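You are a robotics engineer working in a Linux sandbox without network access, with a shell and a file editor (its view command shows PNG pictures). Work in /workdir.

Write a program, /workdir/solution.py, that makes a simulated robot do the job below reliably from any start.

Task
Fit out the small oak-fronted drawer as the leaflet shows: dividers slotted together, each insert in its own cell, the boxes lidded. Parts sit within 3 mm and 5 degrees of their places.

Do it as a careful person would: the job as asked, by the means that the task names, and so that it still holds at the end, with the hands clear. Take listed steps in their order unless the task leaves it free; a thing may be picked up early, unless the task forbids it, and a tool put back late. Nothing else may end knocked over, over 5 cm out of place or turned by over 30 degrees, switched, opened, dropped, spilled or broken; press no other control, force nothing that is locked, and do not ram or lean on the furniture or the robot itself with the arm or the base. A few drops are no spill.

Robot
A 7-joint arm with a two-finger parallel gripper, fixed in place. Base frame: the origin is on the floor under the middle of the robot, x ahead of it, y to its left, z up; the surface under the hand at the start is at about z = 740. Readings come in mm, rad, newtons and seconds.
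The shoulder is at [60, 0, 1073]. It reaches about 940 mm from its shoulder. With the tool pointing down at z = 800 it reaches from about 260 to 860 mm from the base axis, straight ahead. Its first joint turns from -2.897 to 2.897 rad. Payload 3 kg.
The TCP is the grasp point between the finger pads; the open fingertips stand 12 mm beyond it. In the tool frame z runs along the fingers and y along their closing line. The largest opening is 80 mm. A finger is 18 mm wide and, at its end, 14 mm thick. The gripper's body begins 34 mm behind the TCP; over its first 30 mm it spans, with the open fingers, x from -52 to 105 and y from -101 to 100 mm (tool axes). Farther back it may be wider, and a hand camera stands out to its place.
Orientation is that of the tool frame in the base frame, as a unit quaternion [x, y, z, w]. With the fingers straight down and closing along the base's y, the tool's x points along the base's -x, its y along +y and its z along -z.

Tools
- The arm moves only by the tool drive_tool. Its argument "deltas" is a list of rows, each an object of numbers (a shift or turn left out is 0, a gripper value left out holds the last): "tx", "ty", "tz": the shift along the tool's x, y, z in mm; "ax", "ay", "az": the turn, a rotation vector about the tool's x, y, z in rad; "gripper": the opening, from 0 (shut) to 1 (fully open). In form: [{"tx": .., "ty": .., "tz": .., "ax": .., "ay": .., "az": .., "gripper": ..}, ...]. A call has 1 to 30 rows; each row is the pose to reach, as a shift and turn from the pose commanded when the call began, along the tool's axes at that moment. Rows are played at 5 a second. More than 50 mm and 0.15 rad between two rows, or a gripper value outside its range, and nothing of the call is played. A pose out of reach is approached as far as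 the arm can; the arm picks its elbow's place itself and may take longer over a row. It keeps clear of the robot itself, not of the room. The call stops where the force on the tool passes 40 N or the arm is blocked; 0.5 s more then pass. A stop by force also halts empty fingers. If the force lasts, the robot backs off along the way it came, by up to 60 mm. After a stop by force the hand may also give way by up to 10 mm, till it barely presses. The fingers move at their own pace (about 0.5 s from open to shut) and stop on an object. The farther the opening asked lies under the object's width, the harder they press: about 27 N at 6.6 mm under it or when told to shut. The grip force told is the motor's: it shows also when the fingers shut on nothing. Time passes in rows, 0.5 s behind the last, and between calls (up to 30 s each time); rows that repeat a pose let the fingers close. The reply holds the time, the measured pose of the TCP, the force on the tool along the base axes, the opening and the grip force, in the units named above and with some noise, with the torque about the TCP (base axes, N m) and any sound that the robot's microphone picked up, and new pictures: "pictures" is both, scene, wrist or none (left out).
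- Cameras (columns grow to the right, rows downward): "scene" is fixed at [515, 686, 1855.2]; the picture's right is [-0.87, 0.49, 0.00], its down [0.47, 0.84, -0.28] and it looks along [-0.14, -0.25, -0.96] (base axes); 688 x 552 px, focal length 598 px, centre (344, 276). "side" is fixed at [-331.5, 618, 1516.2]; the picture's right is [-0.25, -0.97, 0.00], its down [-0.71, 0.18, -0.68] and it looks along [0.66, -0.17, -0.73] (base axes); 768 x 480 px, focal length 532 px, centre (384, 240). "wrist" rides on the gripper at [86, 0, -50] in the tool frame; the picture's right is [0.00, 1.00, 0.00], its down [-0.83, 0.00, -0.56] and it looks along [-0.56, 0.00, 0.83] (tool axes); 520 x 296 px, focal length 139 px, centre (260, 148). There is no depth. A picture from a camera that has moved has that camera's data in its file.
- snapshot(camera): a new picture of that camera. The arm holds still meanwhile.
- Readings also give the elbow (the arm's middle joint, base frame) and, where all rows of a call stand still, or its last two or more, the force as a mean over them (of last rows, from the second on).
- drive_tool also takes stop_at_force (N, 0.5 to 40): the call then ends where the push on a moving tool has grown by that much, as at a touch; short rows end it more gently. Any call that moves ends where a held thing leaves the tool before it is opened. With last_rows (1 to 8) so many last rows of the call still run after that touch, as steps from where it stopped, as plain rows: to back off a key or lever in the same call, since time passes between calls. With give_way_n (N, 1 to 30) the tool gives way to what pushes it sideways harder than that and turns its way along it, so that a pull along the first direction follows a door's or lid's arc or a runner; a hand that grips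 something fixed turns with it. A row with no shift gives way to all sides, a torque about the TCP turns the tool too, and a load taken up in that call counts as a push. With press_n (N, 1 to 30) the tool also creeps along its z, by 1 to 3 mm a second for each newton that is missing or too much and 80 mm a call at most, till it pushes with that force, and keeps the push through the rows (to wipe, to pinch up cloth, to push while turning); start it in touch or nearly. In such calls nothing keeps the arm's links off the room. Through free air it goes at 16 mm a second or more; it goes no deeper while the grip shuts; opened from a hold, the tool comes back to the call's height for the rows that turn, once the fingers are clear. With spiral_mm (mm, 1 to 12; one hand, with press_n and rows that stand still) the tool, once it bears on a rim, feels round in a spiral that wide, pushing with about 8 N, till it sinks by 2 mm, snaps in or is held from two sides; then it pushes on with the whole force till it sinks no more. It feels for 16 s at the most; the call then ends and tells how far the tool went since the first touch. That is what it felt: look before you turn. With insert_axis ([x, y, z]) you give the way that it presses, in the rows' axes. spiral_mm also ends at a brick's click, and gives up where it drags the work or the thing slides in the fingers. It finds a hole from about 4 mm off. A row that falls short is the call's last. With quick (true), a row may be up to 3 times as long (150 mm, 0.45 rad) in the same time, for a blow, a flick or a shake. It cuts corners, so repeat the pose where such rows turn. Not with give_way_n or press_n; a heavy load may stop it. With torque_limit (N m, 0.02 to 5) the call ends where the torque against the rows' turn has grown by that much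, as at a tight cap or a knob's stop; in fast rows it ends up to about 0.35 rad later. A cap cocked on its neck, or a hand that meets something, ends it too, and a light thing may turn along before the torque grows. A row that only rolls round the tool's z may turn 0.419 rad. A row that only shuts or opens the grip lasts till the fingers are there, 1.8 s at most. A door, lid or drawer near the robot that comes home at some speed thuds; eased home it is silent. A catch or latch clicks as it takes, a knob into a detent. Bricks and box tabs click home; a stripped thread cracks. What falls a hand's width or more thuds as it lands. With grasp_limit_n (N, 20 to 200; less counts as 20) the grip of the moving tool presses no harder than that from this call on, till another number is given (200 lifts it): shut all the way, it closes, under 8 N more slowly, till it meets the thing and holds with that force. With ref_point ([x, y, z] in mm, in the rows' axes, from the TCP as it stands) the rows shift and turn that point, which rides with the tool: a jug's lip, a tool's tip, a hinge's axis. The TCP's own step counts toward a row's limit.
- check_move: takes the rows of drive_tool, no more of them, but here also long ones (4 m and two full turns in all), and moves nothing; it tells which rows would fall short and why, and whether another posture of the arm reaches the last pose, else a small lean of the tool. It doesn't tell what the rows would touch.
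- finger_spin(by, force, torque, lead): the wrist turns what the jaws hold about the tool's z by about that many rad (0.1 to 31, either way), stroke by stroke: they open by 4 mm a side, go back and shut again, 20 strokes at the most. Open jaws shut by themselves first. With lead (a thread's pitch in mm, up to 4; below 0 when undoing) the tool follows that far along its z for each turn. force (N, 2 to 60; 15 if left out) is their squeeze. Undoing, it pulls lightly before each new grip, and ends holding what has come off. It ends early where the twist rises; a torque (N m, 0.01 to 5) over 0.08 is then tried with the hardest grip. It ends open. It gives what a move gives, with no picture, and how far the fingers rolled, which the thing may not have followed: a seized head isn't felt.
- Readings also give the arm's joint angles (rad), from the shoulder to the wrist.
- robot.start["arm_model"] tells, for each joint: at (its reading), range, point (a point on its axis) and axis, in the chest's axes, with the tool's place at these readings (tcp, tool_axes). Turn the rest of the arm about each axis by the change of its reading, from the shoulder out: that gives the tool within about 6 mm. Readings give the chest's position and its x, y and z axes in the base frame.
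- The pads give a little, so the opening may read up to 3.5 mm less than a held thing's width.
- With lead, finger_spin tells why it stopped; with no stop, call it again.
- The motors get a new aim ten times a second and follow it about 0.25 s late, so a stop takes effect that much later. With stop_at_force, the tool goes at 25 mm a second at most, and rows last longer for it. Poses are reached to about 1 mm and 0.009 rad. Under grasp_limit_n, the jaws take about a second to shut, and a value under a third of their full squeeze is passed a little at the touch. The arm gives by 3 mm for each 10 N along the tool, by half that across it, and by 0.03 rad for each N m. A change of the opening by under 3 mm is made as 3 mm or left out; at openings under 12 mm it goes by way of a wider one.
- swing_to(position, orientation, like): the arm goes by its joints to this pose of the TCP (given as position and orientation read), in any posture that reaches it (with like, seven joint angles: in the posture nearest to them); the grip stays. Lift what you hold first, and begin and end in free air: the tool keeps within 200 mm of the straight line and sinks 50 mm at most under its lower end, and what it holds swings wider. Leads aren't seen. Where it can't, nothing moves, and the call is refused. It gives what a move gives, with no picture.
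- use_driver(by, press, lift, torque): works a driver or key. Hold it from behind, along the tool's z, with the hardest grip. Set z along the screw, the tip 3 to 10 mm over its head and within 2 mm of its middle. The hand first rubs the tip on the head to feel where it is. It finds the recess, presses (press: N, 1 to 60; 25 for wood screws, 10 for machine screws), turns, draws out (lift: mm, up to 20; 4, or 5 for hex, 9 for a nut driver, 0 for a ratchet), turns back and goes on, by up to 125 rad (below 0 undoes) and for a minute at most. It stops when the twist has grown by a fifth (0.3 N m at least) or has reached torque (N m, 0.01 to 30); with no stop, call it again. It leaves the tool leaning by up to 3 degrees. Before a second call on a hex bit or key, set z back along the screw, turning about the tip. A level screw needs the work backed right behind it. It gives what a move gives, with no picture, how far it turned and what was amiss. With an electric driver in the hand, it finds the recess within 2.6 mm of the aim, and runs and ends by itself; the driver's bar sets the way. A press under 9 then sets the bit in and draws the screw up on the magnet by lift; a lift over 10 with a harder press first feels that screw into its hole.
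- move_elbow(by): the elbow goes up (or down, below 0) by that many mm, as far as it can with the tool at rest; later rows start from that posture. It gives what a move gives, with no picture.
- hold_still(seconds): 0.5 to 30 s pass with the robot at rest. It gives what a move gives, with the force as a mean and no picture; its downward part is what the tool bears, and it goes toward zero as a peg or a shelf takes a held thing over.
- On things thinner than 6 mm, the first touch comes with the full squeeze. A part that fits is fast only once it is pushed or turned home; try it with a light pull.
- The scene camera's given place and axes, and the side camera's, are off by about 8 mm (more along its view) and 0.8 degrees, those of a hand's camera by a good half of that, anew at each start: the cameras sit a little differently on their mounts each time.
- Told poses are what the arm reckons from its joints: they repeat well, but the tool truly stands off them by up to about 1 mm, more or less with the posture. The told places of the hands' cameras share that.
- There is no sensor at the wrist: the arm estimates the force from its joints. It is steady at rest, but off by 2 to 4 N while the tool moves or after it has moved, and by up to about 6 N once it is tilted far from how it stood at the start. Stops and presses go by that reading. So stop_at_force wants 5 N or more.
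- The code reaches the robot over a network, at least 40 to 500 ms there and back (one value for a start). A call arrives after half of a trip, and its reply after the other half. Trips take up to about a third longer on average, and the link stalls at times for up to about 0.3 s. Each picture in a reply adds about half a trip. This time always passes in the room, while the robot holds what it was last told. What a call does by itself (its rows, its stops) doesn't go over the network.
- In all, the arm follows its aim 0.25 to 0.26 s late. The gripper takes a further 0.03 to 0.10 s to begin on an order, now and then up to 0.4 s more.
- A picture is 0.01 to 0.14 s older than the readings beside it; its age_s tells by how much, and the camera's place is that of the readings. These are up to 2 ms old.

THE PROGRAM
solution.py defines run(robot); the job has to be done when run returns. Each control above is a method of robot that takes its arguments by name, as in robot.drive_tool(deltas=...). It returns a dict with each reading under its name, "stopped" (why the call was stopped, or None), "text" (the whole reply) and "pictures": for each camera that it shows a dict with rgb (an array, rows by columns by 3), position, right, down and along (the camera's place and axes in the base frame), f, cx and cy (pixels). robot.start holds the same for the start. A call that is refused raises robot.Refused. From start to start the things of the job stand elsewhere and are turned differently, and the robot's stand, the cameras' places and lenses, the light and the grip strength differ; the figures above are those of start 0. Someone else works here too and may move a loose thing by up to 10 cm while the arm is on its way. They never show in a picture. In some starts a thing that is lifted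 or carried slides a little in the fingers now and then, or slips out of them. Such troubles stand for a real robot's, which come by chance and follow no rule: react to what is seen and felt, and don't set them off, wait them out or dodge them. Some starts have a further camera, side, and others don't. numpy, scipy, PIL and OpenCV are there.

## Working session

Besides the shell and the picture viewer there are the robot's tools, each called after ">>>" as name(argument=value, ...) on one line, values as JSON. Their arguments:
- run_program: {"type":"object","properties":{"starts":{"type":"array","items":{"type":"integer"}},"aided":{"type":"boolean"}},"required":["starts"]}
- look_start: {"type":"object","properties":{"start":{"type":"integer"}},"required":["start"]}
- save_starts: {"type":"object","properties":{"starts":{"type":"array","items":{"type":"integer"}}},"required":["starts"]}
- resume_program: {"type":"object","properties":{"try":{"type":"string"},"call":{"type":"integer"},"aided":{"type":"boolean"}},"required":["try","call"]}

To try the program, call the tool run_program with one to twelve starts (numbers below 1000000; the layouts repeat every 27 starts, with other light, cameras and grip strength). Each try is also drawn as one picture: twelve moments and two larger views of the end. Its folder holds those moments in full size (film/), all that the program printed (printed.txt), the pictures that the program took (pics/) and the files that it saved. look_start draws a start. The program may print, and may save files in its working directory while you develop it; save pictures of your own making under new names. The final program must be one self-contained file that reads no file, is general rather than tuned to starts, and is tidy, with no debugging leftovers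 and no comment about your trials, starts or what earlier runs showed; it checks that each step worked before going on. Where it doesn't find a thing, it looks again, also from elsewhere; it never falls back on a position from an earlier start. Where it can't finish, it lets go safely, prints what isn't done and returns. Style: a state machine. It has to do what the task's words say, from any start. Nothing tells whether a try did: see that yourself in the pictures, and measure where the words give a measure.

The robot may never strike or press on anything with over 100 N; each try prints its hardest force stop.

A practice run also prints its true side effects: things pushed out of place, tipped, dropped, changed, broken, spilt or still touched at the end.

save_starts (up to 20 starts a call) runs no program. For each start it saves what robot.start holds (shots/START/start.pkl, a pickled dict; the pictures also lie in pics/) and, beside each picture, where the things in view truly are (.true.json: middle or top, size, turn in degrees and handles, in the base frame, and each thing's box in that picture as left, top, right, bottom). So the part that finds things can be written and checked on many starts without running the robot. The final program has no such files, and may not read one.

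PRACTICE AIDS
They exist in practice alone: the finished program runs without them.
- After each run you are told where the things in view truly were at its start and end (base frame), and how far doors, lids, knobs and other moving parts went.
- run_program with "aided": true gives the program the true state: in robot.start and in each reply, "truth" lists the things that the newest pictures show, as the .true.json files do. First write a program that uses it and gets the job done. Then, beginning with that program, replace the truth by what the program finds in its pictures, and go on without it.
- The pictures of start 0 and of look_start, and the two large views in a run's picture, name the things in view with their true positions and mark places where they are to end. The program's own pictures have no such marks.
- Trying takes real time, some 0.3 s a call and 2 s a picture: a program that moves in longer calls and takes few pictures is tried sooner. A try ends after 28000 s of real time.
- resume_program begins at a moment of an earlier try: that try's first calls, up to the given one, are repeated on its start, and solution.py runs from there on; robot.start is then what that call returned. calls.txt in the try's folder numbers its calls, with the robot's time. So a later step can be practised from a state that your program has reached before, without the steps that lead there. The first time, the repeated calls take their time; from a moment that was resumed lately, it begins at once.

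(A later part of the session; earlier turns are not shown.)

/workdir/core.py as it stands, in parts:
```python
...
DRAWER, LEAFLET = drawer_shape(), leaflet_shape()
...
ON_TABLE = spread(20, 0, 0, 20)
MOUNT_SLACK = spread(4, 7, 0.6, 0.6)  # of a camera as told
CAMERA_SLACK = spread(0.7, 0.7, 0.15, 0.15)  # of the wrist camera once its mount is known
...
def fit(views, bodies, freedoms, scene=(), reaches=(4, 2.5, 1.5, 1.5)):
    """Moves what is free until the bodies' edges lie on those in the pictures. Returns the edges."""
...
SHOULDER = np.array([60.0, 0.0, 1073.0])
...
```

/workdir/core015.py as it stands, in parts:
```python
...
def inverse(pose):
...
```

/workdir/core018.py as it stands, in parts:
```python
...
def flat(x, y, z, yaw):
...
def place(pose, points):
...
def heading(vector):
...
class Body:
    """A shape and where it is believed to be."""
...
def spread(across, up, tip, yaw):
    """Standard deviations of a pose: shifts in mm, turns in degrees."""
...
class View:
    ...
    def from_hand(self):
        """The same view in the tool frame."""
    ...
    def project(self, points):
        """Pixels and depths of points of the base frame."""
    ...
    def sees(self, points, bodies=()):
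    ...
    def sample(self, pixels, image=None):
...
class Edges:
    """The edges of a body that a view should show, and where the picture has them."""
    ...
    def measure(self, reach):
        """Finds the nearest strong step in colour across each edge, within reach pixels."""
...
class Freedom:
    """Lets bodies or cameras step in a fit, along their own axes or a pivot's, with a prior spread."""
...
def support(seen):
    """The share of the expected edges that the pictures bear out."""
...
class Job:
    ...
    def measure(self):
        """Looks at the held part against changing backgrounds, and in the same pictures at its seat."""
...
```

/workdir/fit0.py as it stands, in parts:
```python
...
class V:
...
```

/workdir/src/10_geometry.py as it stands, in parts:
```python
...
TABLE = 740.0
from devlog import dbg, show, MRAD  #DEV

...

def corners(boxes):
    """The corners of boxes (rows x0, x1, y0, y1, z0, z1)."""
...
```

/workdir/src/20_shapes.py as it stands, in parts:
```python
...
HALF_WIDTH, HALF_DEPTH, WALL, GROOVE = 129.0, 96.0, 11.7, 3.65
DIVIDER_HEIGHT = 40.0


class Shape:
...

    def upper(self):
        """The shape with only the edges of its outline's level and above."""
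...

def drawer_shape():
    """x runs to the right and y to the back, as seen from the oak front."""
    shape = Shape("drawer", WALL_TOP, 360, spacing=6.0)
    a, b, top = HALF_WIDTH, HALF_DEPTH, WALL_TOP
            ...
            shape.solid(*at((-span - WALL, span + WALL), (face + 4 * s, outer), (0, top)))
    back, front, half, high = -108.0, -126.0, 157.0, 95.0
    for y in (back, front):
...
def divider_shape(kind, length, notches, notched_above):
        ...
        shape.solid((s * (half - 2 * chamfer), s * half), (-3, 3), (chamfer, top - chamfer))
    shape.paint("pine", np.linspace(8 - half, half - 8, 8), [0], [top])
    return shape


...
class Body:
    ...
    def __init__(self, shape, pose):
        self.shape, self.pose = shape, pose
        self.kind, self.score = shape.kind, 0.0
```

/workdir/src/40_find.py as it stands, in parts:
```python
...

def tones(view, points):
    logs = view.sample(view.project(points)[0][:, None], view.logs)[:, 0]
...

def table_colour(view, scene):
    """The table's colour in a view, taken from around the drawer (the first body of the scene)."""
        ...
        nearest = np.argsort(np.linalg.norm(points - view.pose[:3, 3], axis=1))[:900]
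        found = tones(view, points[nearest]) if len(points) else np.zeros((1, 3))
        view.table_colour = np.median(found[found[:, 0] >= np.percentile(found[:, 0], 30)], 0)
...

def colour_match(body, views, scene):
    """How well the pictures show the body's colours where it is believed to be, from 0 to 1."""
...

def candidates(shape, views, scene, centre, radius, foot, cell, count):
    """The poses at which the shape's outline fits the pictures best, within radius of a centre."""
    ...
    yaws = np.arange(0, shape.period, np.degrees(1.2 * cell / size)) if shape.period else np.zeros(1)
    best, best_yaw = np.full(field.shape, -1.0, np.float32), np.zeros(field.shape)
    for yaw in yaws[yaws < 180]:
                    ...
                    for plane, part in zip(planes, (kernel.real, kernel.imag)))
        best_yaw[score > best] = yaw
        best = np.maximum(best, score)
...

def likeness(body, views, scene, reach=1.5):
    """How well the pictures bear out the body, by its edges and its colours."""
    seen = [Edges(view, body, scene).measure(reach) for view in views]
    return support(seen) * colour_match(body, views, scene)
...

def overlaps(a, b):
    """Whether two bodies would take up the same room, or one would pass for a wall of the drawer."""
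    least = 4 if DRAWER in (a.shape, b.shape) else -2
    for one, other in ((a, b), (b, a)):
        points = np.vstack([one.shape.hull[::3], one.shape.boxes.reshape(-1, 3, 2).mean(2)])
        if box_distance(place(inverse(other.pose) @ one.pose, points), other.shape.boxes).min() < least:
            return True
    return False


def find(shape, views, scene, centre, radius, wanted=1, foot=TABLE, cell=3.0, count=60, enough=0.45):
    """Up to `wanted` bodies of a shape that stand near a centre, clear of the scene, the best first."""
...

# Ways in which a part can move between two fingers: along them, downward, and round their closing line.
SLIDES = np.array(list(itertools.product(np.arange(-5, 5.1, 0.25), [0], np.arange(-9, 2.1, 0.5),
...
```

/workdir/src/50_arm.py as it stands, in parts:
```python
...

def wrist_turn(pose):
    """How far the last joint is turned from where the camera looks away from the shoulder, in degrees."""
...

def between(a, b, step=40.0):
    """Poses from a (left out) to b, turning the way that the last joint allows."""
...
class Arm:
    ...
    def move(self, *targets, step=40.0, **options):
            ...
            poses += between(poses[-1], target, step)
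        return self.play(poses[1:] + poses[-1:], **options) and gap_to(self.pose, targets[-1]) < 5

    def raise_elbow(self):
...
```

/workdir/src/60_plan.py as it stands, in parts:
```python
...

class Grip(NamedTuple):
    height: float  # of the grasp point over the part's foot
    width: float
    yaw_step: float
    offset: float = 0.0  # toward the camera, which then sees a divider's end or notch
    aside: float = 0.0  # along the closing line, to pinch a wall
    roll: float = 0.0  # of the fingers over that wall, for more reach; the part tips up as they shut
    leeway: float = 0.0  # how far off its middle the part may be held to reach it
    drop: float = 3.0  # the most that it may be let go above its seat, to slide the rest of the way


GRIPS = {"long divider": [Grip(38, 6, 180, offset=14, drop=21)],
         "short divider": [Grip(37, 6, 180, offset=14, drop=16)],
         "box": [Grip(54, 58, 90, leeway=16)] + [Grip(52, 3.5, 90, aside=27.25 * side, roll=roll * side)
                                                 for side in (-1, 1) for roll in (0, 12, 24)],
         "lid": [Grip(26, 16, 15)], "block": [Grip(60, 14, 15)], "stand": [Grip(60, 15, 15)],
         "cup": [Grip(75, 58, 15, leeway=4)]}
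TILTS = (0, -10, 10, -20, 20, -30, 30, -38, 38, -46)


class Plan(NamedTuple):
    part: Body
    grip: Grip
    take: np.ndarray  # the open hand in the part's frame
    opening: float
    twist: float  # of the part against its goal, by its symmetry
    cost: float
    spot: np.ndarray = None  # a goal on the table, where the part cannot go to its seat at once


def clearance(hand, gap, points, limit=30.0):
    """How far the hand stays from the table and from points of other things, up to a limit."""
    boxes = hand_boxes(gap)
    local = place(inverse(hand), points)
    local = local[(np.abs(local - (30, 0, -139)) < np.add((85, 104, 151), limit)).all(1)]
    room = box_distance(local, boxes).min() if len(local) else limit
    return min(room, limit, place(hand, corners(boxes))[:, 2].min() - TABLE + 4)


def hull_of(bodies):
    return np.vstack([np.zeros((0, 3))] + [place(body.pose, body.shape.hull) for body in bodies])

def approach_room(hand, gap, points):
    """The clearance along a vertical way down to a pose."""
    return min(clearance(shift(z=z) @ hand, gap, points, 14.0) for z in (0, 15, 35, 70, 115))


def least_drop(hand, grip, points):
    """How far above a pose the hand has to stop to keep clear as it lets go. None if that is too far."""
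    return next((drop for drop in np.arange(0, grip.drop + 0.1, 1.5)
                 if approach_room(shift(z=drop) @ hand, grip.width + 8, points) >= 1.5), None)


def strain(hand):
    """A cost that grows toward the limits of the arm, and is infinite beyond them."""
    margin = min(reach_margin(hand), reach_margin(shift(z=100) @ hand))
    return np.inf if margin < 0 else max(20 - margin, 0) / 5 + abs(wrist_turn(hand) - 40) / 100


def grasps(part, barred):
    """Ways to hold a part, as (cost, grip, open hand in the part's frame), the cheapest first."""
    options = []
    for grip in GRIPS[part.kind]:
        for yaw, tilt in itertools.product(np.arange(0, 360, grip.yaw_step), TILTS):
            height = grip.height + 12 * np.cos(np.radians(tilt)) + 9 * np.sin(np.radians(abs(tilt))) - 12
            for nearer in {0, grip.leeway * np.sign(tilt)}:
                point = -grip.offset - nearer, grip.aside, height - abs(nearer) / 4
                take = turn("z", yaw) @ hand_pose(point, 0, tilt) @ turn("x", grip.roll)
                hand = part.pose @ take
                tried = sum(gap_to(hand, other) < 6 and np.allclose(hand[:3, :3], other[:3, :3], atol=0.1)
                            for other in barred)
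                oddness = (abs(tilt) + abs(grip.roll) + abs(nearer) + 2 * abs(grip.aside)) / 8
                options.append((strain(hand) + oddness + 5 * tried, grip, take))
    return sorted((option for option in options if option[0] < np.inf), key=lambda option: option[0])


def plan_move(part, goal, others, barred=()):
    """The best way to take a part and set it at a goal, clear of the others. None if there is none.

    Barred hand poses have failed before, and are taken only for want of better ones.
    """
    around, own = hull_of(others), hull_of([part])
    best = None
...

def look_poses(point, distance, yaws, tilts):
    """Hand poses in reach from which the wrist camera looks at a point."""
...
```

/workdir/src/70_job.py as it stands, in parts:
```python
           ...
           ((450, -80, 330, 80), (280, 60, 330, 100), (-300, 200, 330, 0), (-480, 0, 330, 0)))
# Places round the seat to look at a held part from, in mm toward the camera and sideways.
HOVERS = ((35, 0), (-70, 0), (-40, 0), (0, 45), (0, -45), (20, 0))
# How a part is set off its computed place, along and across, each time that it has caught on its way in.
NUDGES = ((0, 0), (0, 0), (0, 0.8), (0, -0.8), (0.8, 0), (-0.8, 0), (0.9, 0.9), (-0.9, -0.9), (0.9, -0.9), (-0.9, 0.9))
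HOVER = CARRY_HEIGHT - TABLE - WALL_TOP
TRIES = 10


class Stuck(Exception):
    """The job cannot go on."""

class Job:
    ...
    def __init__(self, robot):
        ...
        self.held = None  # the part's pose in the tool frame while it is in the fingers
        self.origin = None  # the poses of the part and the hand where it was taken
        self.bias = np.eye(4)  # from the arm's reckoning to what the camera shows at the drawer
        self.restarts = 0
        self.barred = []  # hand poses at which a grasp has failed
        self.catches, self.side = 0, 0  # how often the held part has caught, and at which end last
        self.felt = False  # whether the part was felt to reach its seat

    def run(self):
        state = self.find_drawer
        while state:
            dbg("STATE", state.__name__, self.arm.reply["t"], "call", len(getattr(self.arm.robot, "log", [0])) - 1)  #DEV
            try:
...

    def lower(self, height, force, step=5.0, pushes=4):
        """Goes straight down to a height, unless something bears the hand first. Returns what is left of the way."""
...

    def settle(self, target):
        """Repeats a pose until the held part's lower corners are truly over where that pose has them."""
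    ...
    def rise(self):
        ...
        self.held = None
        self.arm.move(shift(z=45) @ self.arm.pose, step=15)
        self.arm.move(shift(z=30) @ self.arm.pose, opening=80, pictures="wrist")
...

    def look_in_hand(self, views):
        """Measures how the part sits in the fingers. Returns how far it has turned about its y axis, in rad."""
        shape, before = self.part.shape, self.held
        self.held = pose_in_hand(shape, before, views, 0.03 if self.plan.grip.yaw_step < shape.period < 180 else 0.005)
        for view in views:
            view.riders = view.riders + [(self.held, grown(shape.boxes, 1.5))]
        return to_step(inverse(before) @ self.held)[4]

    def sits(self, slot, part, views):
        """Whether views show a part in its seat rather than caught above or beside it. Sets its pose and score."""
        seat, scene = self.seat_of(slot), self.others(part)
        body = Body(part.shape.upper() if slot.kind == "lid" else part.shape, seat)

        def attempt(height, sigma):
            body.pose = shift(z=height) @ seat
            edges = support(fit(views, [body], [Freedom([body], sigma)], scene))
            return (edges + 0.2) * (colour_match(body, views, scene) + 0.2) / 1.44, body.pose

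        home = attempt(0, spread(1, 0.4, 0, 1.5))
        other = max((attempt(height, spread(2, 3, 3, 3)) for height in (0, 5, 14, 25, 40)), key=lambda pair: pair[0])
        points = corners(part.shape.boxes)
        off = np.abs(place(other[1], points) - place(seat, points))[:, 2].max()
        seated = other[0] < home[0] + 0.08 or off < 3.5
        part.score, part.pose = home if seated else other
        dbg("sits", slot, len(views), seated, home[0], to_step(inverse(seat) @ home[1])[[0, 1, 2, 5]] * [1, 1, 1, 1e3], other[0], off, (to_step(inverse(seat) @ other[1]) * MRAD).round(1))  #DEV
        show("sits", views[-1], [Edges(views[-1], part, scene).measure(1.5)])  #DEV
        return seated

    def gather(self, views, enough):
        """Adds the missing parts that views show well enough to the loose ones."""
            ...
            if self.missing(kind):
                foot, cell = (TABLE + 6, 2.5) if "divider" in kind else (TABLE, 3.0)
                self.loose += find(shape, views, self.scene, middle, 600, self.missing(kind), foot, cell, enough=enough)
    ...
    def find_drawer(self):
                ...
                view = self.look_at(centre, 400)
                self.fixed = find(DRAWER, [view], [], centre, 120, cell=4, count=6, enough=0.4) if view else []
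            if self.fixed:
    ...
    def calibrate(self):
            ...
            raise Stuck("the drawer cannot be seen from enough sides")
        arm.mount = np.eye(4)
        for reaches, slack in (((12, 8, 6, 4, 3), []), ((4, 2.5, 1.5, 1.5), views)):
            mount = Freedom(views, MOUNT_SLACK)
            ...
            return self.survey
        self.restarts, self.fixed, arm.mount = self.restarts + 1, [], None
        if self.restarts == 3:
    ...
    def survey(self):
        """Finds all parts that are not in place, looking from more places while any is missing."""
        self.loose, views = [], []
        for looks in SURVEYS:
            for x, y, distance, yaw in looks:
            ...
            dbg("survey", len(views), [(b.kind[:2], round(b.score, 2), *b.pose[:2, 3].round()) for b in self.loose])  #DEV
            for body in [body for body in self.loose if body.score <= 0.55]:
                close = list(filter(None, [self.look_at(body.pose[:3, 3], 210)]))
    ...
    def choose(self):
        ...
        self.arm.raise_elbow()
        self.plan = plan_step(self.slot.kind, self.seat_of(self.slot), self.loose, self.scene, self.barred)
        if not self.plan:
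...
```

```bash
cd /workdir && grep -n "" runs/018_start123/dbg.txt | sed -n '4,100p' | grep -v "STATE" | cut -c1-170 | tr '\n' '|' | sed 's/|[0-9]*:  pic/ p/g' | tr '|' '\n' | head -52
```

```text
5:mount 5 [ 2.57 -6.12  0.05  2.55  9.02  4.21] [0.81, 0.78, 0.75, 0.84, 0.85] [ 537.64  396.17  740.      0.      0.   -787.13]
7:survey 5 [('lo', 0.85, 374.0, 545.0), ('lo', 0.78, 285.0, 635.0), ('sh', 0.72, 345.0, 575.0), ('sh', 0.7, 256.0, 664.0), ('sh', 0.56, 315.0, 605.0), ('bo', 0.83, 702.0,
9:plan long divider at (0, -33) [374.34 545.33 746.  ] (18, 180, 8.623851792075918, None) tilt 0.0  margin 89.49
11:approach long divider True 0.84 0.62 [-0.42  0.09  0.    0.    0.    0.03] p 1
14:grasp 0.61 [ 0.02  0.41  0.42  0.21  2.57 -0.41]
15:gap 5.1 [-0.7  1.2 -0.8] 41.2
18:in hand 3 0.78 [ 0.45  0.28 -0.04 11.18 -3.05 -0.43] p 2 p 3 p 4
22:sight 0.85 [ 0.1 -0.1  0.2 -0.4 -0.3 -0.4] [-0.4 -0.2  0.1 -0.1  0.3 -0.1] [-0.3 -0.  -0.   0.1 -0.3 -0.2] p 5
25:settle 6 0.42
26:top 0 0 [-0.08 -0.16  0.76 -0.06 -0.5   1.81]
27:lower 13.94 [-1.1  0.7 -0.6] stopped in row 6: the force on the tool 
28:in hand 1 0.73 [-0.11 -0.12 -0.13  0.27  0.19 -0.11] p 6
30:CAUGHT long divider 0 10.06 0.0
32:in hand 3 0.74 [ 0.08 -0.02 -0.01  0.22 -1.47  0.17] p 7 p 8 p 9
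36:sight 0.86 [ 0.   0.2  0.2  0.2 -1.2  0.7] [-0.3 -0.3  0.1 -0.4 -0.8 -0.9] [-0.2 -0.2 -0.1  0.4  0.1 -0.6] p 10
39:settle 4 0.28
40:top 1 0.0 [ 0.14 -0.14  0.26 -0.6  -1.5  -1.39]
41:in hand 1 0.83 [-0.19 -0.01  0.48 -2.11 -4.46  1.33] p 11
43:insert -0.75 drop 18.0 [ 0.   0.5 -0.9] 5.1
45:sight 0.83 [ 0.2 -0.   0.1 -0.  -0.8 -1.3] [-0.3  0.1  0.   0.5  0.1 -0.7] p 12
47:sits long divider at (0, -33) 2 True 0.83 [0.51 0.24 0.05 0.29] 0.82 0.17 [ 0.5  0.2  0.1  0.1 -0.8  0.5] p 13
49:PRINT Placed the long divider at (0, -33).
51:!! call 47 None ['out of reach, approached as far as the arm can: row 1'] [512.5, 371.8, 862.8] 79.6
52:elbow -103.02 -47.6 [0.307, 0.445, 0.382, 2.086, -0.26, 0.654, -2.738]
53:plan long divider at (0, 33) [285.38 634.64 746.  ] (18, 180, 3.22310314907965, None) tilt 0.0  margin 78.87
55:approach long divider True 0.85 0.62 [-0.72 -0.24  0.    0.    0.   -0.2 ] p 14
58:grasp 0.56 [-0.84 -0.21  0.87  1.89  3.17  1.07]
59:gap 5.1 [-0.5  1.4 -0.4] 41.0
62:in hand 3 0.66 [-0.45  0.1  -0.11  5.62 -0.06 -0.65] p 15 p 16 p 17
66:sight 0.83 [ 0.5 -0.1 -0.2  0.1 -2.2 -1.3] [ 0.1 -0.4 -0.4 -0.9 -2.3 -1. ] [ 0.3  0.1 -0.2  0.3 -1.5 -1.2] p 18
69:settle 7 0.37
70:top 0 0 [-0.26  0.23 -0.39  1.9   1.09  1.86]
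71:lower 14.39 [-0.6 -0.6  0.2] stopped in row 7: the force on the tool 
72:in hand 1 0.81 [-0.45 -0.03  0.53  4.39 -4.87  1.79] p 19
74:CAUGHT long divider 0 9.61 -0.0
76:in hand 3 0.78 [ 0.41 -0.03 -0.23  0.51 -0.92 -0.86] p 20 p 21 p 22
80:sight 0.83 [ 0.4 -0.1 -0.4 -0.3 -2.8 -1.7] [ 0.1 -0.3 -0.   0.1 -1.1 -0.9] [-0.  -0.1 -0.2  0.2 -1.4 -1.6] p 23
83:settle 0 0.25
84:top 1 -0.0 [ 0.03  0.06 -0.08 -3.26 -0.37  0.54]
85:in hand 1 0.78 [-0.32 -0.02 -0.08 -0.82 -4.9   0.6 ] p 24
87:lower 1.68 [-1.3  0.2  0.8] stopped in row 10: the force on the tool
88:insert -0.32 drop 0.0 [-1.3  0.2  0.8] 5.1
90:sight 0.83 [ 0.3 -0.1 -0.1  0.4 -1.1 -1. ] [ 0.2 -0.1  0.1  0.6 -0.6  0. ] p 25
92:sits long divider at (0, 33) 2 True 0.77 [-0.44  0.21 -0.18  1.28] 0.78 0.8 [-0.4  0.2 -0.2  0.4 -4.5  2.8] p 26
94:PRINT Placed the long divider at (0, 33).
96:plan short divider at (66, 0) [255.5  663.97 746.  ] (28, 0, 1.9783682674765082, None) tilt 0.0  margin 75.69
98:approach short divider True 0.9 0.53 [0.17 0.04 0.   0.   0.   1.04] p 27
```

```bash
cd /workdir; cat dev.py | head -60; cat mont.py; cat an13.py | head -30
```

```text
import pickle, numpy as np, cv2
from core import *
from mont import mont
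np.set_printoptions(precision=2,suppress=True,linewidth=200)
CAMT=frame([86.2,0,-51],Rotation.from_rotvec([-0.468,-0.468,1.520]).as_matrix())
def toolpose(l): return frame(l['position'],Rotation.from_quat(l['orientation']).as_matrix())
def wview(l,mount=None):
    m=np.eye(4) if mount is None else mount
    return mkview(l['pictures']['wrist'],mount,inverse(CAMT@m),l['finger_gap'])
def mkview(p,m,hic,gap):
    v=View(p,m); v.hand_in_camera=hic; v.riders=[(np.eye(4),grown(hand_boxes(gap)[:7],[2]*6+[0]))]; return v
def overlay(v,seen,k=3,crop=None,flip=True):
    im=cv2.resize(v.rgb[...,::-1].copy(),None,fx=k,fy=k,interpolation=cv2.INTER_CUBIC); allp=[]
    for e in seen:
        if e.view is not v or not len(e.points): continue
        uv=e.pixels(e.points); allp.append(uv)
        for a,m,c in zip(uv,e.misses(),e.contrast):
            col=(255,128,0) if c<.04 else (0,255,0) if abs(m)<.5 else (0,0,255)
            cv2.circle(im,tuple(((a+.5)*k-.5).round().astype(int)),1,col,-1)
    if crop:
        c=np.vstack(allp) if allp else np.array([[260,148.]]); c=(c.min(0)+c.max(0))/2
        c=np.clip((c*k).astype(int),crop,np.array(im.shape[1::-1])-crop); im=im[c[1]-crop:c[1]+crop,c[0]-crop:c[0]+crop]
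    return im[::-1,::-1] if flip else im
def kind_of(n):
    for k in SHAPES:
        if n.endswith(k): return k
def true_bodies(T):
    out=[]
    for t in T:
        k=kind_of(t['name'])
        if k: out.append(Body(SHAPES[k],flat(*t['centre'][:2],746 if 'divider' in k else 740,t['yaw'])))
    return out
def true_drawer(B):
    d=[b for b in B if 'divider' in b.kind]; c=np.mean([b.pose[:3,3] for b in d],0); y=heading(d[0].pose[:3,0])%180
    if y>170:y-=180
    return Body(DRAWER,flat(c[0],c[1],740,y-90)@shift(305,9))
import sys, cv2, numpy as np
def mont(ims, cols, path, scale=1):
    h=max(i.shape[0] for i in ims); w=max(i.shape[1] for i in ims)
    rows=(len(ims)+cols-1)//cols
    M=np.zeros((rows*h,cols*w,3),np.uint8)
    for k,i in enumerate(ims):
        M[k//cols*h:k//cols*h+i.shape[0],k%cols*w:k%cols*w+i.shape[1]]=i
    if scale!=1: M=cv2.resize(M,None,fx=scale,fy=scale,interpolation=cv2.INTER_AREA if scale<1 else cv2.INTER_CUBIC)
    cv2.imwrite(path,M)
from dev import *
import re,geo
def mount_of(d):
    l=[x for x in open(d+'/dbg.txt') if x.startswith('mount')][-1]; a=re.findall(r'\[([^\]]*)\]',l)
    return from_step(np.array(a[0].split(),float)/MRAD), from_step(np.array(a[-1].split(),float)/MRAD)
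if __name__=='__main__':
    d='runs/017_start30'; L=pickle.load(open(d+'/log.pkl','rb')); m,Dp=mount_of(d)
    v=wview(L[53][2],m); B=[b for b in true_bodies(geo.truth(3)) if b.kind=='short divider']
    B.sort(key=lambda b:gap_to(b.pose,v.pose)); ims=[]
    for b in B[1:]:
        print(refine(b,[v],B,spread(2,.3,0,1),loose=False))
        eye=place(inverse(b.pose),v.pose[:3,3]); sx,sy=np.sign(eye[:2]); print(eye)
        X,Z=np.meshgrid(np.arange(20,110,.0625),np.arange(46,-6,-.0625))
        P=place(b.pose,np.stack([sx*X,0*X+3*sy,Z],-1)); px=v.project(P)[0].astype(np.float32)
        im=cv2.remap(v.rgb[...,::-1].copy(),px[...,0],px[...,1],cv2.INTER_CUBIC); im=np.clip(im*1.5,0,255).astype(np.uint8)
        for x in (29.35,36.65,90,95,99.5): cv2.line(im,(int((x-20)*16),0),(int((x-20)*16),900),(255,255,0),1)
        for z in (0,5,20,35,40): cv2.line(im,(0,int((46-z)*16)),(1500,int((46-z)*16)),(255,255,0),1)
        ims.append(im)
    cv2.imwrite('v/a.png',ims[0])
```

```bash
cd /workdir && cat > t40.py <<'E'
from dev import *
L=pickle.load(open('runs/018_start127/log.pkl','rb'))
V=[wview(L[i][2]) for i in range(1,7)]
D=Body(DRAWER,flat(360.5,502,740,-45))
ims=[overlay(v,[Edges(v,D,[D]).measure(2)],k=1) for v in V]
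mont([np.ascontiguousarray(i) for i in ims],3,'v/a.png',1)
print([v.focal for v in V],[v.centre for v in V][0])
E
rm -f v/a.png; python3 t40.py; ls -la --time-style=full-iso runs/018_start12[378]/{solution.py,log.pkl,film.png} | cut -c30-
```

```text
[138.6, 138.6, 138.6, 138.6, 138.6, 138.6] [259.5 147.5]
13288 1970-01-01 00:00:00.000000000 +0000 runs/018_start123/film.png
30365 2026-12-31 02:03:22.402285295 +0000 runs/018_start123/log.pkl
   65 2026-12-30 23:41:29.606252845 +0000 runs/018_start123/solution.py
43299 1970-01-01 00:00:00.000000000 +0000 runs/018_start127/film.png
87622 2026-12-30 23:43:37.789931646 +0000 runs/018_start127/log.pkl
   65 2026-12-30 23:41:17.821196026 +0000 runs/018_start127/solution.py
99219 1970-01-01 00:00:00.000000000 +0000 runs/018_start128/film.png
09004 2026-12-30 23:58:31.949969360 +0000 runs/018_start128/log.pkl
   65 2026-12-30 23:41:19.461228719 +0000 runs/018_start128/solution.py
```

View /workdir/v/a.png

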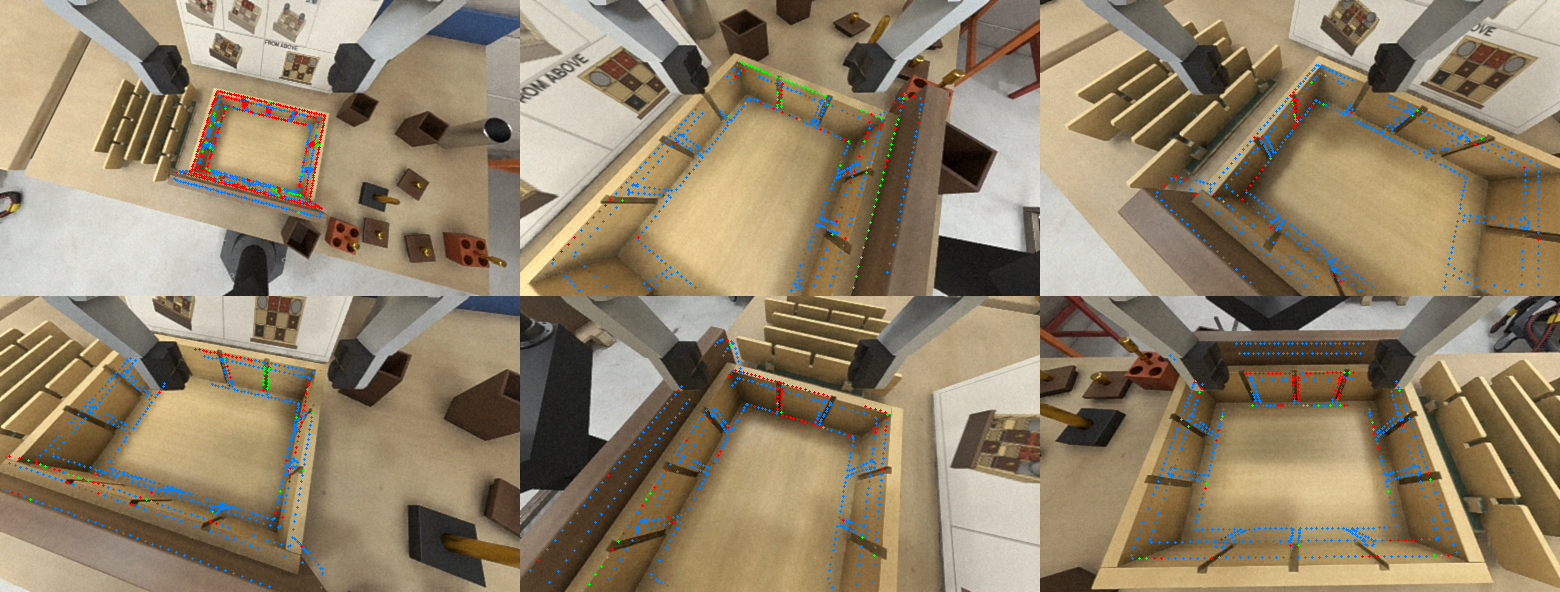

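```bash
cd /workdir && cp -r src src018 && grep -h "^sits" runs/018_*/dbg.txt | awk '{k=$2; for(i=1;i<=NF;i++) if($i=="True"||$i=="False"){printf "%s %s %s %s\n",k,$(i-1),$i,$(i+1)}}' | sort | awk '{a[$1]=a[$1]" "$4($3=="False"?"F":"")($2==1?"(1)":"")} END{for(k in a) print k, a[k]}' | cut -c1-420; python3 - <<'E'
import sys; sys.path.insert(0,'/workdir')
from dev import *
import geo
for s in range(27):
    B=true_bodies(geo.truth(s)); D=true_drawer(B); o=place(D.pose,(0,-117,0)); 
    loc=[place(inverse(D.pose),b.pose[:3,3]) for b in B if 'divider' not in b.kind]
    front=[tuple(int(v) for v in p[:2]) for p in loc if p[1]<-120 and p[0]<200]
    print(s,int(np.linalg.norm((o-SHOULDER)[:2])),int(heading(D.pose[:3,1])-heading(o-SHOULDER)),front,end=' | ')
E
```

```text
stand  0.26F(1) 0.25(1) 0.36(1) 0.42(1) 0.43 0.52 0.65
block  0.45 0.46 0.56 0.57 0.58 0.6 0.61 0.61 0.62 0.7 0.71 0.74
lid  0.48 0.49 0.54 0.54 0.56 0.56 0.6 0.6 0.61 0.62 0.64 0.64 0.64 0.64 0.67 0.69 0.71 0.73 0.75 0.77 0.79 0.8 0.8
box  0.38 0.42 0.51 0.52 0.53 0.56 0.58 0.6 0.64 0.65 0.66 0.66 0.72 0.78 0.8
short  0.68 0.68 0.7 0.7 0.72 0.72 0.72 0.73 0.74 0.74 0.74 0.75 0.76 0.76 0.76 0.78 0.79 0.81
long  0.25 0.31 0.56 0.58 0.58 0.58 0.64 0.64 0.66 0.68 0.69 0.7 0.72 0.72 0.74 0.75 0.77 0.83
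cup  0.2 0.23 0.24 0.24 0.26 0.27 0.27 0.29 0.3 0.31 0.33 0.34
0 471 -17 [] | 1 377 -22 [] | 2 352 -6 [] | 3 451 -5 [] | 4 410 -13 [(141, -173)] | 5 443 -25 [(-12, -179), (148, -178)] | 6 443 -25 [(-9, -179)] | 7 508 -10 [(131, -178)] | 8 453 7 [] | 9 443 -25 [(-42, -180)] | 10 443 13 [(133, -178)] | 11 352 -6 [] | 12 471 -17 [] | 13 449 0 [] | 14 443 -25 [] | 15 502 6 [] | 16 453 7 [(148, -181)] | 17 443 -25 [(-45, -177)] | 18 410 -13 [(163, -175)] | 19 471 -17 [(135, -174)] | 20 451 -5 [] | 21 453 7 [(126, -182)] | 22 471 -17 [] | 23 471 -17 [(29, -175)] | 24 471 -17 [] | 25 508 -10 [(40, -169)] | 26 449 0 [(176, -177)] | 
```

```bash
cd /workdir && python3 - <<'E'
import re
def sub(f,a,b,n=1):
    s=open('src/'+f).read(); assert s.count(a)>=1,(f,a); assert n!=1 or s.count(a)==1,(f,a,s.count(a)); open('src/'+f,'w').write(s.replace(a,b))
def cut(f,a,b,new):
    s=open('src/'+f).read(); i=s.index(a); j=s.index(b,i) if b else len(s); open('src/'+f,'w').write(s[:i]+new+s[j:])
# ---- shapes
f='20_shapes.py'
cut(f,'    def upper(self):','\n\ndef drawer_shape','''    def only(self, edges):
        """The shape with a choice of its edges."""
        shape = copy.copy(self)
        shape.edges = self.edges[edges]
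        return shape

    @property
    def middle(self):
        return (self.hull.min(0) + self.hull.max(0)) / 2

    @property
    def twists(self):
        """The turns that leave it looking the same."""
        return np.arange(0, 360, self.period or 30)
''')
sub(f,'''    shape.paint("pine", np.linspace(8 - half, half - 8, 8), [0], [top])
''','''    shape.paint("pine", np.linspace(8 - half, half - 8, 8), [0], [top])
    shape.paint("pine", np.linspace(8 - half, half - 8, 8), (-3, 3), [top / 2])
''')
sub(f,'''        self.kind, self.score = shape.kind, 0.0
''','''        self.kind, self.score = shape.kind, 0.0

    @property
    def fallen(self):
        """Whether it does not stand upright on the table or in the dividers' rack."""
        return lean(self.pose) > 2.5 or self.pose[2, 3] > TABLE + RACK + 2
''')
sub(f,'DIVIDER_HEIGHT = 40.0\n','OAK_TOP, OAK_MIDDLE = 95.0, -117.0\nDIVIDER_HEIGHT, RACK = 40.0, 6.0\n')
sub(f,'back, front, half, high = -108.0, -126.0, 157.0, 95.0','back, front, half, high = OAK_MIDDLE + 9, OAK_MIDDLE - 9, 157.0, OAK_TOP')
# ---- finding
f='40_find.py'
cut(f,'def tones(','def table_colour','''def tones(logs):
    return np.stack([logs.mean(-1), logs[..., 0] - logs[..., 1], logs[..., 2] - logs[..., 1]], -1)


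def logs_at(view, points):
    return view.sample(view.project(points)[0][:, None], view.logs)[:, 0]


''')
sub(f,'found = tones(view, points[nearest]) if','found = tones(logs_at(view, points[nearest])) if')
cut(f,'def colour_match(','def candidates','''def shows(colour, logs, table):
    """How well pixels agree with a colour, from 0 to 1."""
    found = tones(logs) - table
    excess = (found - np.clip(found, *np.transpose(COLOURS[colour]))) / (0.12, 0.03, 0.04)
    return np.exp(-0.5 * (excess ** 2).sum(-1))


def colour_match(body, views, scene):
    """How well the pictures show the body's colours where it is believed to be, from 0 to 1."""
    others = [body] + [other for other in scene if other is not body]
    shares = []
    for colour, spots in body.shape.spots.items():
        points, matches = place(body.pose, spots), []
        for view in views:
            seen = points[view.sees(points, others)]
            if len(seen):
                matches.extend(shows(colour, logs_at(view, seen), table_colour(view, scene)))
        shares.append((np.sum(matches) + 0.25) / (len(matches) + 0.5))
    return float(np.mean(shares)) if shares else 1.0


def edge_map(logs):
    """An image's edges, as complex numbers of twice the direction across them."""
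    slope = (cv2.Scharr(logs, -1, 1, 0) + 1j * cv2.Scharr(logs, -1, 0, 1)) / 16
    tensor = (slope ** 2).mean(2)
    return tensor / (np.abs(tensor) + 0.15 ** 2)


def edge_field(views, scene, grid):
    """The pictures' edges laid onto a level grid."""
    total, weights = 0, 0
    for view in views:
        coarse = grid[1::3, 1::3]
        points = coarse.reshape(-1, 3)
        weight = view.sees(points, scene) * (300 / np.linalg.norm(points - view.pose[:3, 3], axis=1)) ** 3
        weight = cv2.resize(weight.reshape(coarse.shape[:2]), grid.shape[1::-1])
        total = total + weight * edge_map(view.sample(view.project(grid)[0], view.logs))
        weights = weights + weight
    return total / (weights + 0.05 * weights.max() + 1e-9)


''')
cut(f,'def overlaps(','def find(','''def overlaps(a, b):
    """Whether two bodies would take up the same room, or one would pass for a wall of the drawer."""
    least = 4 if DRAWER in (a.shape, b.shape) else -2
    for one, other in ((a, b), (b, a)):
        for points, limit in ((one.shape.hull[::3], least), (one.shape.boxes.reshape(-1, 3, 2).mean(2), least + 4)):
            if box_distance(place(inverse(other.pose) @ one.pose, points), other.shape.boxes).min() < limit:
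                return True
    return False


''')
cut(f,'# Ways in which a part can move',None,'''def find_mount(views, drawer):
    """The worst view's support, the camera's pose on its mount and the drawer's pose, by views from all round."""
    def attempt(ahead):
        mount, body = shift(z=ahead), Body(DRAWER, drawer.pose)
        for view in views:
            view.pose = view.told @ mount
        for reaches, slack in (((12, 8, 6, 4, 3), []), ((4, 2.5, 1.5, 1.5), views)):
            free = Freedom(views, MOUNT_SLACK)
            seen = fit(views, [body], [free, Freedom([body], ON_TABLE)]
                       + [Freedom([view], CAMERA_SLACK) for view in slack], reaches=reaches)
            mount = mount @ from_step(free.step * free.sigma)
        return min(support([edges]) for edges in seen), mount, body.pose

    return best(map(attempt, (0, -8, 8, -16, 16)))


def best_fit(shape, views, scene, guesses, sigma):
    """The score and the pose of the best fit of a shape from any of the guessed poses."""
    def attempt(guess):
        body = Body(shape, guess)
        edges = support(fit(views, [body], [Freedom([body], sigma, shift(*shape.middle))], scene))
        return (edges + 0.2) * (colour_match(body, views, scene) + 0.2) / 1.44, body.pose

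    return best(map(attempt, guesses))


class Traces:
    """What a view shows of things that are not in the scene: their edges, and where a shape's colours are."""

    def __init__(self, view, scene, shape):
        self.view, known = view, np.zeros(view.rgb.shape[:2], np.uint8)
        for body in scene:
            edges = Edges(view, body, scene)
            ends = edges.found[:, None] + 5 * edges.along[:, None] * [[-1], [1]]
            cv2.polylines(known, list(ends.round().astype(np.int32)), False, 1, 3)
        pixels = np.stack(np.meshgrid(*map(np.arange, known.shape[::-1])), -1).reshape(-1, 2)
        rays = place(view.pose, 200 * np.c_[(pixels - view.centre) / view.focal, np.ones(len(pixels))])
        clear = view.sees(rays).reshape(known.shape)
        self.edges = edge_map(view.logs) * clear * (known == 0)
        colours = [shows(colour, view.logs, table_colour(view, scene)) for colour in shape.spots]
        self.colours = np.where(clear, np.max(colours, 0), 0.5).astype(np.float32)

    def rate(self, edges, spots, poses, blur):
        """For each pose, how much of the edges lies near the view's, and how many spots have the right colour."""
        view, poses = self.view, (inverse(self.view.pose) @ poses).astype(np.float32)
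        field = cv2.GaussianBlur(np.dstack([self.edges.real, self.edges.imag]).astype(np.float32), (0, 0), blur)
        field = field.view(np.complex64)[..., 0] * np.float32(np.hypot(1, blur))
        field /= np.maximum(np.abs(field), 1)

        def look_up(image, points):
            x, y, z = (poses[:, :3, :3] @ points.T.astype(np.float32) + poses[:, :3, 3:]).transpose(1, 0, 2)
            rays = (x + 1j * y) / np.maximum(z, 20)
            column = np.clip(rays.real * view.focal + view.centre[0] + 0.5, 0, image.shape[1] - 1).astype(int)
            row = np.clip(rays.imag * view.focal + view.centre[1] + 0.5, 0, image.shape[0] - 1).astype(int)
            return image[row, column], rays

        across, rays = look_up(field, edges[:, :3])
        x, y, z = (poses[:, :3, :3] @ edges[:, 3:6].T.astype(np.float32)).transpose(1, 0, 2)
        along = (x + 1j * y - rays * z) ** 2
        agreement = -(across * along.conj()).real / (np.abs(along) + 0.05)
        return agreement.mean(1), look_up(self.colours, spots)[0].mean(1)


def tumbled(shape, views, scene, lost, radius):
    """Likely poses of a part that has fallen from a pose, and may lie any way up within about a radius."""
    random, middle = np.random.default_rng(0), shape.middle
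    traces = [Traces(view, scene, shape) for view in views]
    edges = shape.edges[random.choice(len(shape.edges), 60, p=shape.edges[:, 9] / shape.edges[:, 9].sum())]
    edges[:, :3] -= middle
    spots = random.permutation(np.vstack(list(shape.spots.values())))[:16] - middle
    hull = corners(shape.boxes) - middle
    size = np.hypot(np.roll(np.abs(hull).max(0), 1), np.roll(np.abs(hull).max(0), 2))

    def scattered(poses, count, shifts, angles):
        poses = np.repeat(poses, count, 0)
        steps = random.normal(size=(len(poses), 6)) * random.uniform(0, 1.6, (len(poses), 1))
        poses[:, :3, 3] += steps[:, :3] * shifts
        poses[:, :3, :3] = poses[:, :3, :3] @ Rotation.from_euler("xyz", steps[:, 3:] * angles).as_matrix()
        return poses

    def feet(poses):
        return (poses[:, 2, :3] @ hull.T).min(1) + poses[:, 2, 3]

    def rated(poses, blur):
        def part(poses):
            lines, colours = np.mean([trace.rate(edges, spots, poses, blur) for trace in traces], 0)
            return lines * (colours + 0.3) - np.maximum(TABLE - 3 - feet(poses), 0) / 100

        return np.concatenate([part(poses[k:k + 20000]) for k in range(0, len(poses), 20000)])

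    start = flat(*place(lost, middle), heading(lost[:3, 0]))
    poses = scattered(start[None], 200000, (radius, radius, 0), np.minimum(1600 / size ** 1.8, 1.5) * (1, 0.8, 1.6))
    poses[:, 2, 3] += TABLE + np.maximum(random.uniform(-30, 90, len(poses)), 0) - feet(poses)
    scores = rated(poses, 4)
    for keep, blur, step in ((500, 4, 7), (300, 3, 5), (200, 2, 4), (150, 1.5, 3), (100, 1, 2), (100, 1, 1)):
        brood = scattered(poses[np.argsort(-scores)[:keep]], 60, step, 1.5 * step / size)
        marks = rated(brood, blur).reshape(keep, -1)
        poses, scores = brood.reshape(keep, -1, 4, 4)[np.arange(keep), marks.argmax(1)], marks.max(1)
    found = []
    for pose in poses[np.argsort(-scores)]:
        if all(gap_to(pose, other) > 12 for other in found):
            found.append(pose)
    flips = [turn(axis, angle) for axis, angle in zip("xxxyy", (90, 180, 270, 90, 270))]
    found = found[:8] + [pose @ flip for pose in found[:2] for flip in flips]
    return [pose @ shift(*-middle) for pose in found]


# Ways in which a part can move between two fingers: along them, downward, and round their closing line.
SLIDES = np.array(list(itertools.product(np.arange(-5, 5.1, 0.25), [0], np.arange(-9, 2.1, 0.5),
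                                         [0], np.arange(-0.1, 0.101, 0.005), [0])))


def grip_pivot(held):
    """The grasp point in a held part's frame, with y along the closing line and z up."""
    tcp = inverse(held)
    return flat(*tcp[:3, 3], heading(tcp[:3, 1]) - 90)


def pose_in_hand(shape, held, views, twirl):
    """A part's pose in the tool frame by views: near `held`, unless it has clearly slid or turned."""
    views, body, pivot = [view.from_hand() for view in views], Body(shape, held), grip_pivot(held)
    size = np.linalg.norm(SLIDES * (1, 0, 1, 0, 100, 0), axis=1)
    for _ in range(2):
        seen = fit(views, [body], [Freedom([body], (0.2, 0.7, 0.2, 0.005, 0.002, twirl), pivot)])
        votes = sum(edges.votes(body.pose @ pivot, SLIDES) for edges in seen)
        worth = votes / (sum(len(edges.points) for edges in seen) + 1) - 0.02 * np.minimum(size, 1) ** 2 - size / 1000
        body.pose = body.pose @ pivot @ from_step(SLIDES[worth.argmax()]) @ inverse(pivot)
    seen = fit(views, [body], [Freedom([body], (0.3, 0.5, 0.3, 0.004, 0.002, twirl), pivot)], reaches=(2, 1.5))
    dbg("in hand", len(views), worth.max(), to_step(inverse(held @ pivot) @ body.pose @ pivot) * MRAD)  #DEV
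    show("hand", views[-1], seen)  #DEV
    return body.pose


def divider_in_hand(shape, held, views):
    """A divider's pose in the tool frame, and how far it has tipped there (rad), by the width of its top.

    The camera looks along the divider, and so cannot tell a tip from a slide: the pose leaves out both.
    """
    top = shape.only((shape.edges[:, 2] == shape.level) & (np.abs(shape.edges[:, 3]) == 1))
    views, pivot = [view.from_hand() for view in views], grip_pivot(held)

    def attempt(tip):
        body = Body(top, held @ pivot @ turn("y", tip) @ inverse(pivot))
        seen = fit(views, [body], [Freedom([body], (0, 0.5, 0, 0.002, 0.02, 0.006), pivot)])
        score = sum((edges.weights(1.0) / edges.density).sum() for edges in seen) / len(views) - abs(tip) / 4
        return score, body.pose, seen

    score, pose, seen = best(map(attempt, (0, -3, 3, -7, 7, -12, 12)))
    step = to_step(inverse(held @ pivot) @ pose @ pivot)
    dbg("in hand", len(views), score, step * MRAD)  #DEV
    show("hand", views[-1], seen)  #DEV
    tip = to_step(inverse(held) @ pose)[4]
    return held @ pivot @ from_step(step * (0, 1, 0, 1, 0, 1) * (abs(tip) < 0.05)) @ inverse(pivot), tip


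''')
sub('10_geometry.py','def corners(boxes):','''def best(results):
    """Of tuples that begin with a score, the one with the highest."""
    return max(results, key=lambda result: result[0])


def corners(boxes):''')
sub(f,'''    best, best_yaw = np.full''','''    top, top_yaw = np.full''')
cut(f,'        best_yaw[score > best] = yaw','\n\ndef likeness','''        top_yaw[score > top] = yaw
        top = np.maximum(top, score)
    peaks = np.argwhere((top >= cv2.dilate(top, np.ones((3, 3)))) & (top > 0.05))
    peaks = peaks[np.argsort(-top[tuple(peaks.T)])[:count]]
    return [flat(*grid[row, column, :2], foot, top_yaw[row, column] + flip)
            for row, column in peaks for flip in ((0, 180) if shape.period > 180 else (0,))]
''')
# ---- arm
f='50_arm.py'
cut(f,'def wrist_turn(','def between','''def way_out(pose):
    """The steepest way up from a pose along which the pads slide past what is between them."""
    up = (0, 0, 1) - pose[2, 1] * pose[:3, 1]
    return up / np.linalg.norm(up)


def wrist_turn(pose):
    """How far the last joint is turned from where the camera looks away from the shoulder, in degrees."""
    reaching_out = lean(pose) < 128 and pose[:2, 2] @ (pose[:3, 3] - SHOULDER)[:2] > 0
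    return (heading(place(inverse(pose), SHOULDER - (0, 0, 1500 * reaching_out))) + 135) % 360 - 135


def reach_margin(pose):
    """How many mm or degrees the arm has to spare at a pose, with its elbow up. Below 0 it falls short."""
    x, y, z = place(inverse(pose), SHOULDER)
    stretch = np.hypot(np.hypot(x, y) - 88, z + 207)
    hub = (place(pose, (0, 0, -207)) - SHOULDER)[:2]
    inward = -pose[:2, 2] @ hub / np.linalg.norm(hub)
    return min(715 - stretch, np.linalg.norm(hub) - 255, wrist_turn(pose) + 105, 200 - wrist_turn(pose),
               4 * (lean(pose) - 105), 200 * (0.75 - inward))


''')
sub(f,'''        return self.play(poses[1:] + poses[-1:], **options) and gap_to(self.pose, targets[-1]) < 5
''','''        played = self.play(poses[1:] + poses[-1:], **options)
        return played and np.linalg.norm(to_step(inverse(self.pose) @ targets[-1]) * (1, 1, 1, 100, 100, 100)) < 6
''')
# ---- plan
f='60_plan.py'
cut(f,'class Grip(','def clearance','''class Grip(NamedTuple):
    height: float  # of the grasp point over the part's foot
    width: float
    yaw_step: float
    offset: float = 0.0  # toward the camera, which then sees a divider's end or notch
    aside: float = 0.0  # along the closing line, to pinch a wall
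    roll: float = 0.0  # of the open fingers against the part, which tips up as they shut
    hinge: float = 0.0  # the height about which it tips
    leeway: float = 0.0  # how far off its middle the part may be held to reach it
    drop: float = 3.0  # the most that it may be let go above its seat; below 0 the grip is not for seating it
    face: float = 0.0  # 90 or -90 for a divider that lies on that face, and is taken by its edges

    def hand(self, yaw, tilt, nearer, shut=False):
        """The hand in the part's frame."""
        height = self.height + 12 * np.cos(np.radians(tilt)) + 9 * np.sin(np.radians(abs(tilt))) - 12
        base = shift(z=DIVIDER_HEIGHT / 2 * (self.face != 0)) @ turn("x", self.face) @ turn("z", yaw)
        return (base @ shift(0, self.aside, self.hinge) @ turn("x", 0 if shut else -self.roll)
                @ hand_pose((-self.offset - nearer, 0, height - abs(nearer) / 4 - self.hinge), 0, tilt))

    def opening(self, side):
        """The opening that leaves so much room on each side of the part."""
        return self.width + 2 * (side + (self.height - self.hinge) * abs(np.sin(np.radians(self.roll))))


def divider_grips(drop):
    offsets = (14, -45, 45, -75, 75)
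    return ([Grip(37 if roll else 33, 6, 180, offset, roll=roll, drop=drop if offset == 14 else -1)
             for offset in offsets for roll in (0, -14, 14, -26, 26)]
            + [Grip(10, DIVIDER_HEIGHT, 180, offset, face=face, drop=-1) for offset in offsets for face in (-90, 90)])


GRIPS = {"long divider": divider_grips(27), "short divider": divider_grips(21),
         "box": [Grip(54, 58, 90, leeway=16)] + [Grip(52, 3.5, 90, aside=27.25 * side, roll=roll * side, hinge=52)
                                                 for side in (-1, 1) for roll in (0, 12, 24)],
         "lid": [Grip(26, 16, 15)], "block": [Grip(60, 14, 15)], "stand": [Grip(60, 15, 15)],
         "cup": [Grip(75, 58, 15, leeway=4)]}
TILTS = (0, -10, 10, -20, 20, -30, 30, -38, 38, -46, -60)


class Plan(NamedTuple):
    part: Body
    grip: Grip
    take: np.ndarray  # the open hand in the part's frame
    hold: np.ndarray  # and the shut hand
    opening: float
    twist: float  # of the part against its goal, by its symmetry
    cost: float
    spot: np.ndarray = None  # where to set the part down, if it cannot go to its seat at once


''')
cut(f,'def approach_room(','def look_poses','''def approach_room(hand, gap, points):
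    """The clearance along the way in to a pose."""
    return min(clearance(shift(*way * way_out(hand)) @ hand, gap, points, 14.0) for way in (0, 15, 35, 70, 115))


def least_drop(hand, grip, points, most):
    """How far above a pose the hand has to stop to keep clear as it lets go. None if that is too far."""
    return next((drop for drop in np.arange(0, most + 0.1, 1.5)
                 if approach_room(shift(z=drop) @ hand, grip.width + 8, points) >= 1.5), None)


def strain(hand):
    """A cost that grows toward the limits of the arm, and is infinite beyond them."""
    margin = min(reach_margin(hand), reach_margin(shift(*100 * way_out(hand)) @ hand))
    return np.inf if margin < 0 else max(20 - margin, 0) / 5 + abs(wrist_turn(hand) - 40) / 100


def grasps(part, barred):
    """Ways to hold a part, as (cost, grip, open hand, shut hand), the cheapest first."""
    options = []
    for grip in GRIPS[part.kind]:
        for yaw, tilt in itertools.product(np.arange(0, 360, grip.yaw_step), TILTS):
            for nearer in {0, grip.leeway * np.sign(tilt)}:
                take = grip.hand(yaw, tilt, nearer)
                hand = part.pose @ take
                if hand[2, 2] > -0.25:
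                    continue
                tried = sum(gap_to(hand, other) < 6 and np.allclose(hand[:3, :3], other[:3, :3], atol=0.1)
                            for other in barred)
                oddness = (abs(tilt) + abs(grip.roll) + abs(nearer) + 2 * abs(grip.aside) + abs(grip.offset) / 4
                           + max(125 - lean(hand), 0) * 2) / 8
                options.append((strain(hand) + oddness + 5 * tried, grip, take, grip.hand(yaw, tilt, nearer, True)))
    return sorted((option for option in options if option[0] < np.inf), key=lambda option: option[0])


def plan_move(part, goal, others, barred=(), seating=True):
    """The best way to take a part and set it at a goal, clear of the others. None if there is none.

    Barred hand poses have failed before, and are taken only for want of better ones.
    """
    around, own = hull_of(others), hull_of([part])
    plan = None
    for cost, grip, take, hold in grasps(part, barred):
        if plan and cost >= plan.cost:
            break
        if seating and grip.drop < 0:
            continue
        room, opening = max((min(approach_room(part.pose @ take, grip.opening(side), around),
                                 approach_room(part.pose @ take, grip.opening(side), own) + 6,
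                                 side + 3), grip.opening(side)) for side in (11, 6, 4))
        if room < 1.5 or box_distance(place(inverse(hold), part.shape.hull), hand_boxes(80)[6:]).min() < 0:
            continue
        cost += (14 - room) / 2.5 + 3 * max(4 - room, 0)
        for twist in part.shape.twists:
            hand = goal @ turn("z", twist) @ hold
            total, limit = cost + strain(hand), plan.cost if plan else np.inf
            drop = least_drop(hand, grip, around, grip.drop if seating else 0) if total < limit else None
            if drop is not None and total + drop / 3 < limit:
                plan = Plan(part, grip, take, hold, opening, twist, total + drop / 3, None if seating else goal)
    return plan


def free_spots(part, others):
    """Free places in easy reach, the nearest first. They lie between things on the table, and so on it."""
    standing = hull_of([part, *others])
    outline = cv2.convexHull(standing[standing[:, 2] < TABLE + 10, :2].astype(np.float32))
    around, spots = hull_of(others)[:, :2], []
    for step in itertools.product(np.arange(-420, 421, 30.0), repeat=2):
        point = part.pose[:2, 3] + step
        if (np.hypot(*step) > 60 and 400 < np.linalg.norm(point - SHOULDER[:2]) < 780
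                and cv2.pointPolygonTest(outline, point.tolist(), False) > 0
                and gap_to(others[0].pose, flat(*point, TABLE, 0)) > 200
                and np.linalg.norm(around - point, axis=1).min() > 56):
            spots.append(flat(*point, TABLE, heading(part.pose[:3, 0])))
    return sorted(spots, key=lambda spot: gap_to(spot, part.pose))


def plan_aside(part, wanted, goal, scene, barred, home):
    """A way to set a part down elsewhere, after which the wanted part can go to its goal. None if there is none."""
    others = [body for body in scene if body is not part]
    for spot in ([home] * part.fallen + free_spots(part, others))[:25]:
        plan = plan_move(part, spot, others, barred, seating=False)
        moved = Body(part.shape, spot)
        after = (moved, goal, others) if part is wanted else (
            wanted, goal, [body for body in [*others, moved] if body is not wanted])
        if plan and plan_move(*after):
            return plan
    return None


def plan_righting(divider, goal, scene, barred, home):
    """A way to get a fallen divider into its rack, or else flat onto the oak front. None if there is none.

    There its top edge juts out, so that a finger can get under it.
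    """
    others = [body for body in scene if body is not divider]
    plan = plan_move(divider, home, others, barred, seating=False)
    if plan:
        return plan
    options = []
    for x in (0, -50, 50, -90, 90):
        spot = scene[0].pose @ shift(x, OAK_MIDDLE + 16, OAK_TOP + 3) @ turn("x", 90)
        laid = Body(divider.shape, spot)
        plan = plan_move(divider, spot, others, barred, seating=False)
        after = plan and (plan_move(laid, goal, others, barred) or plan_move(laid, home, others, barred, False))
        if after:
            options.append((-plan.cost - after.cost - 10 * (after.spot is not None) - abs(x) / 50, plan))
    return best(options)[1] if options else None


def plan_step(kind, goal, loose, scene, barred, homes):
    """The next move toward a goal: straight there, or else a part or its neighbour to a better place.

    A fallen part comes first. Homes are free places to stand a part of each kind.
    """
    for fallen in (True, False):
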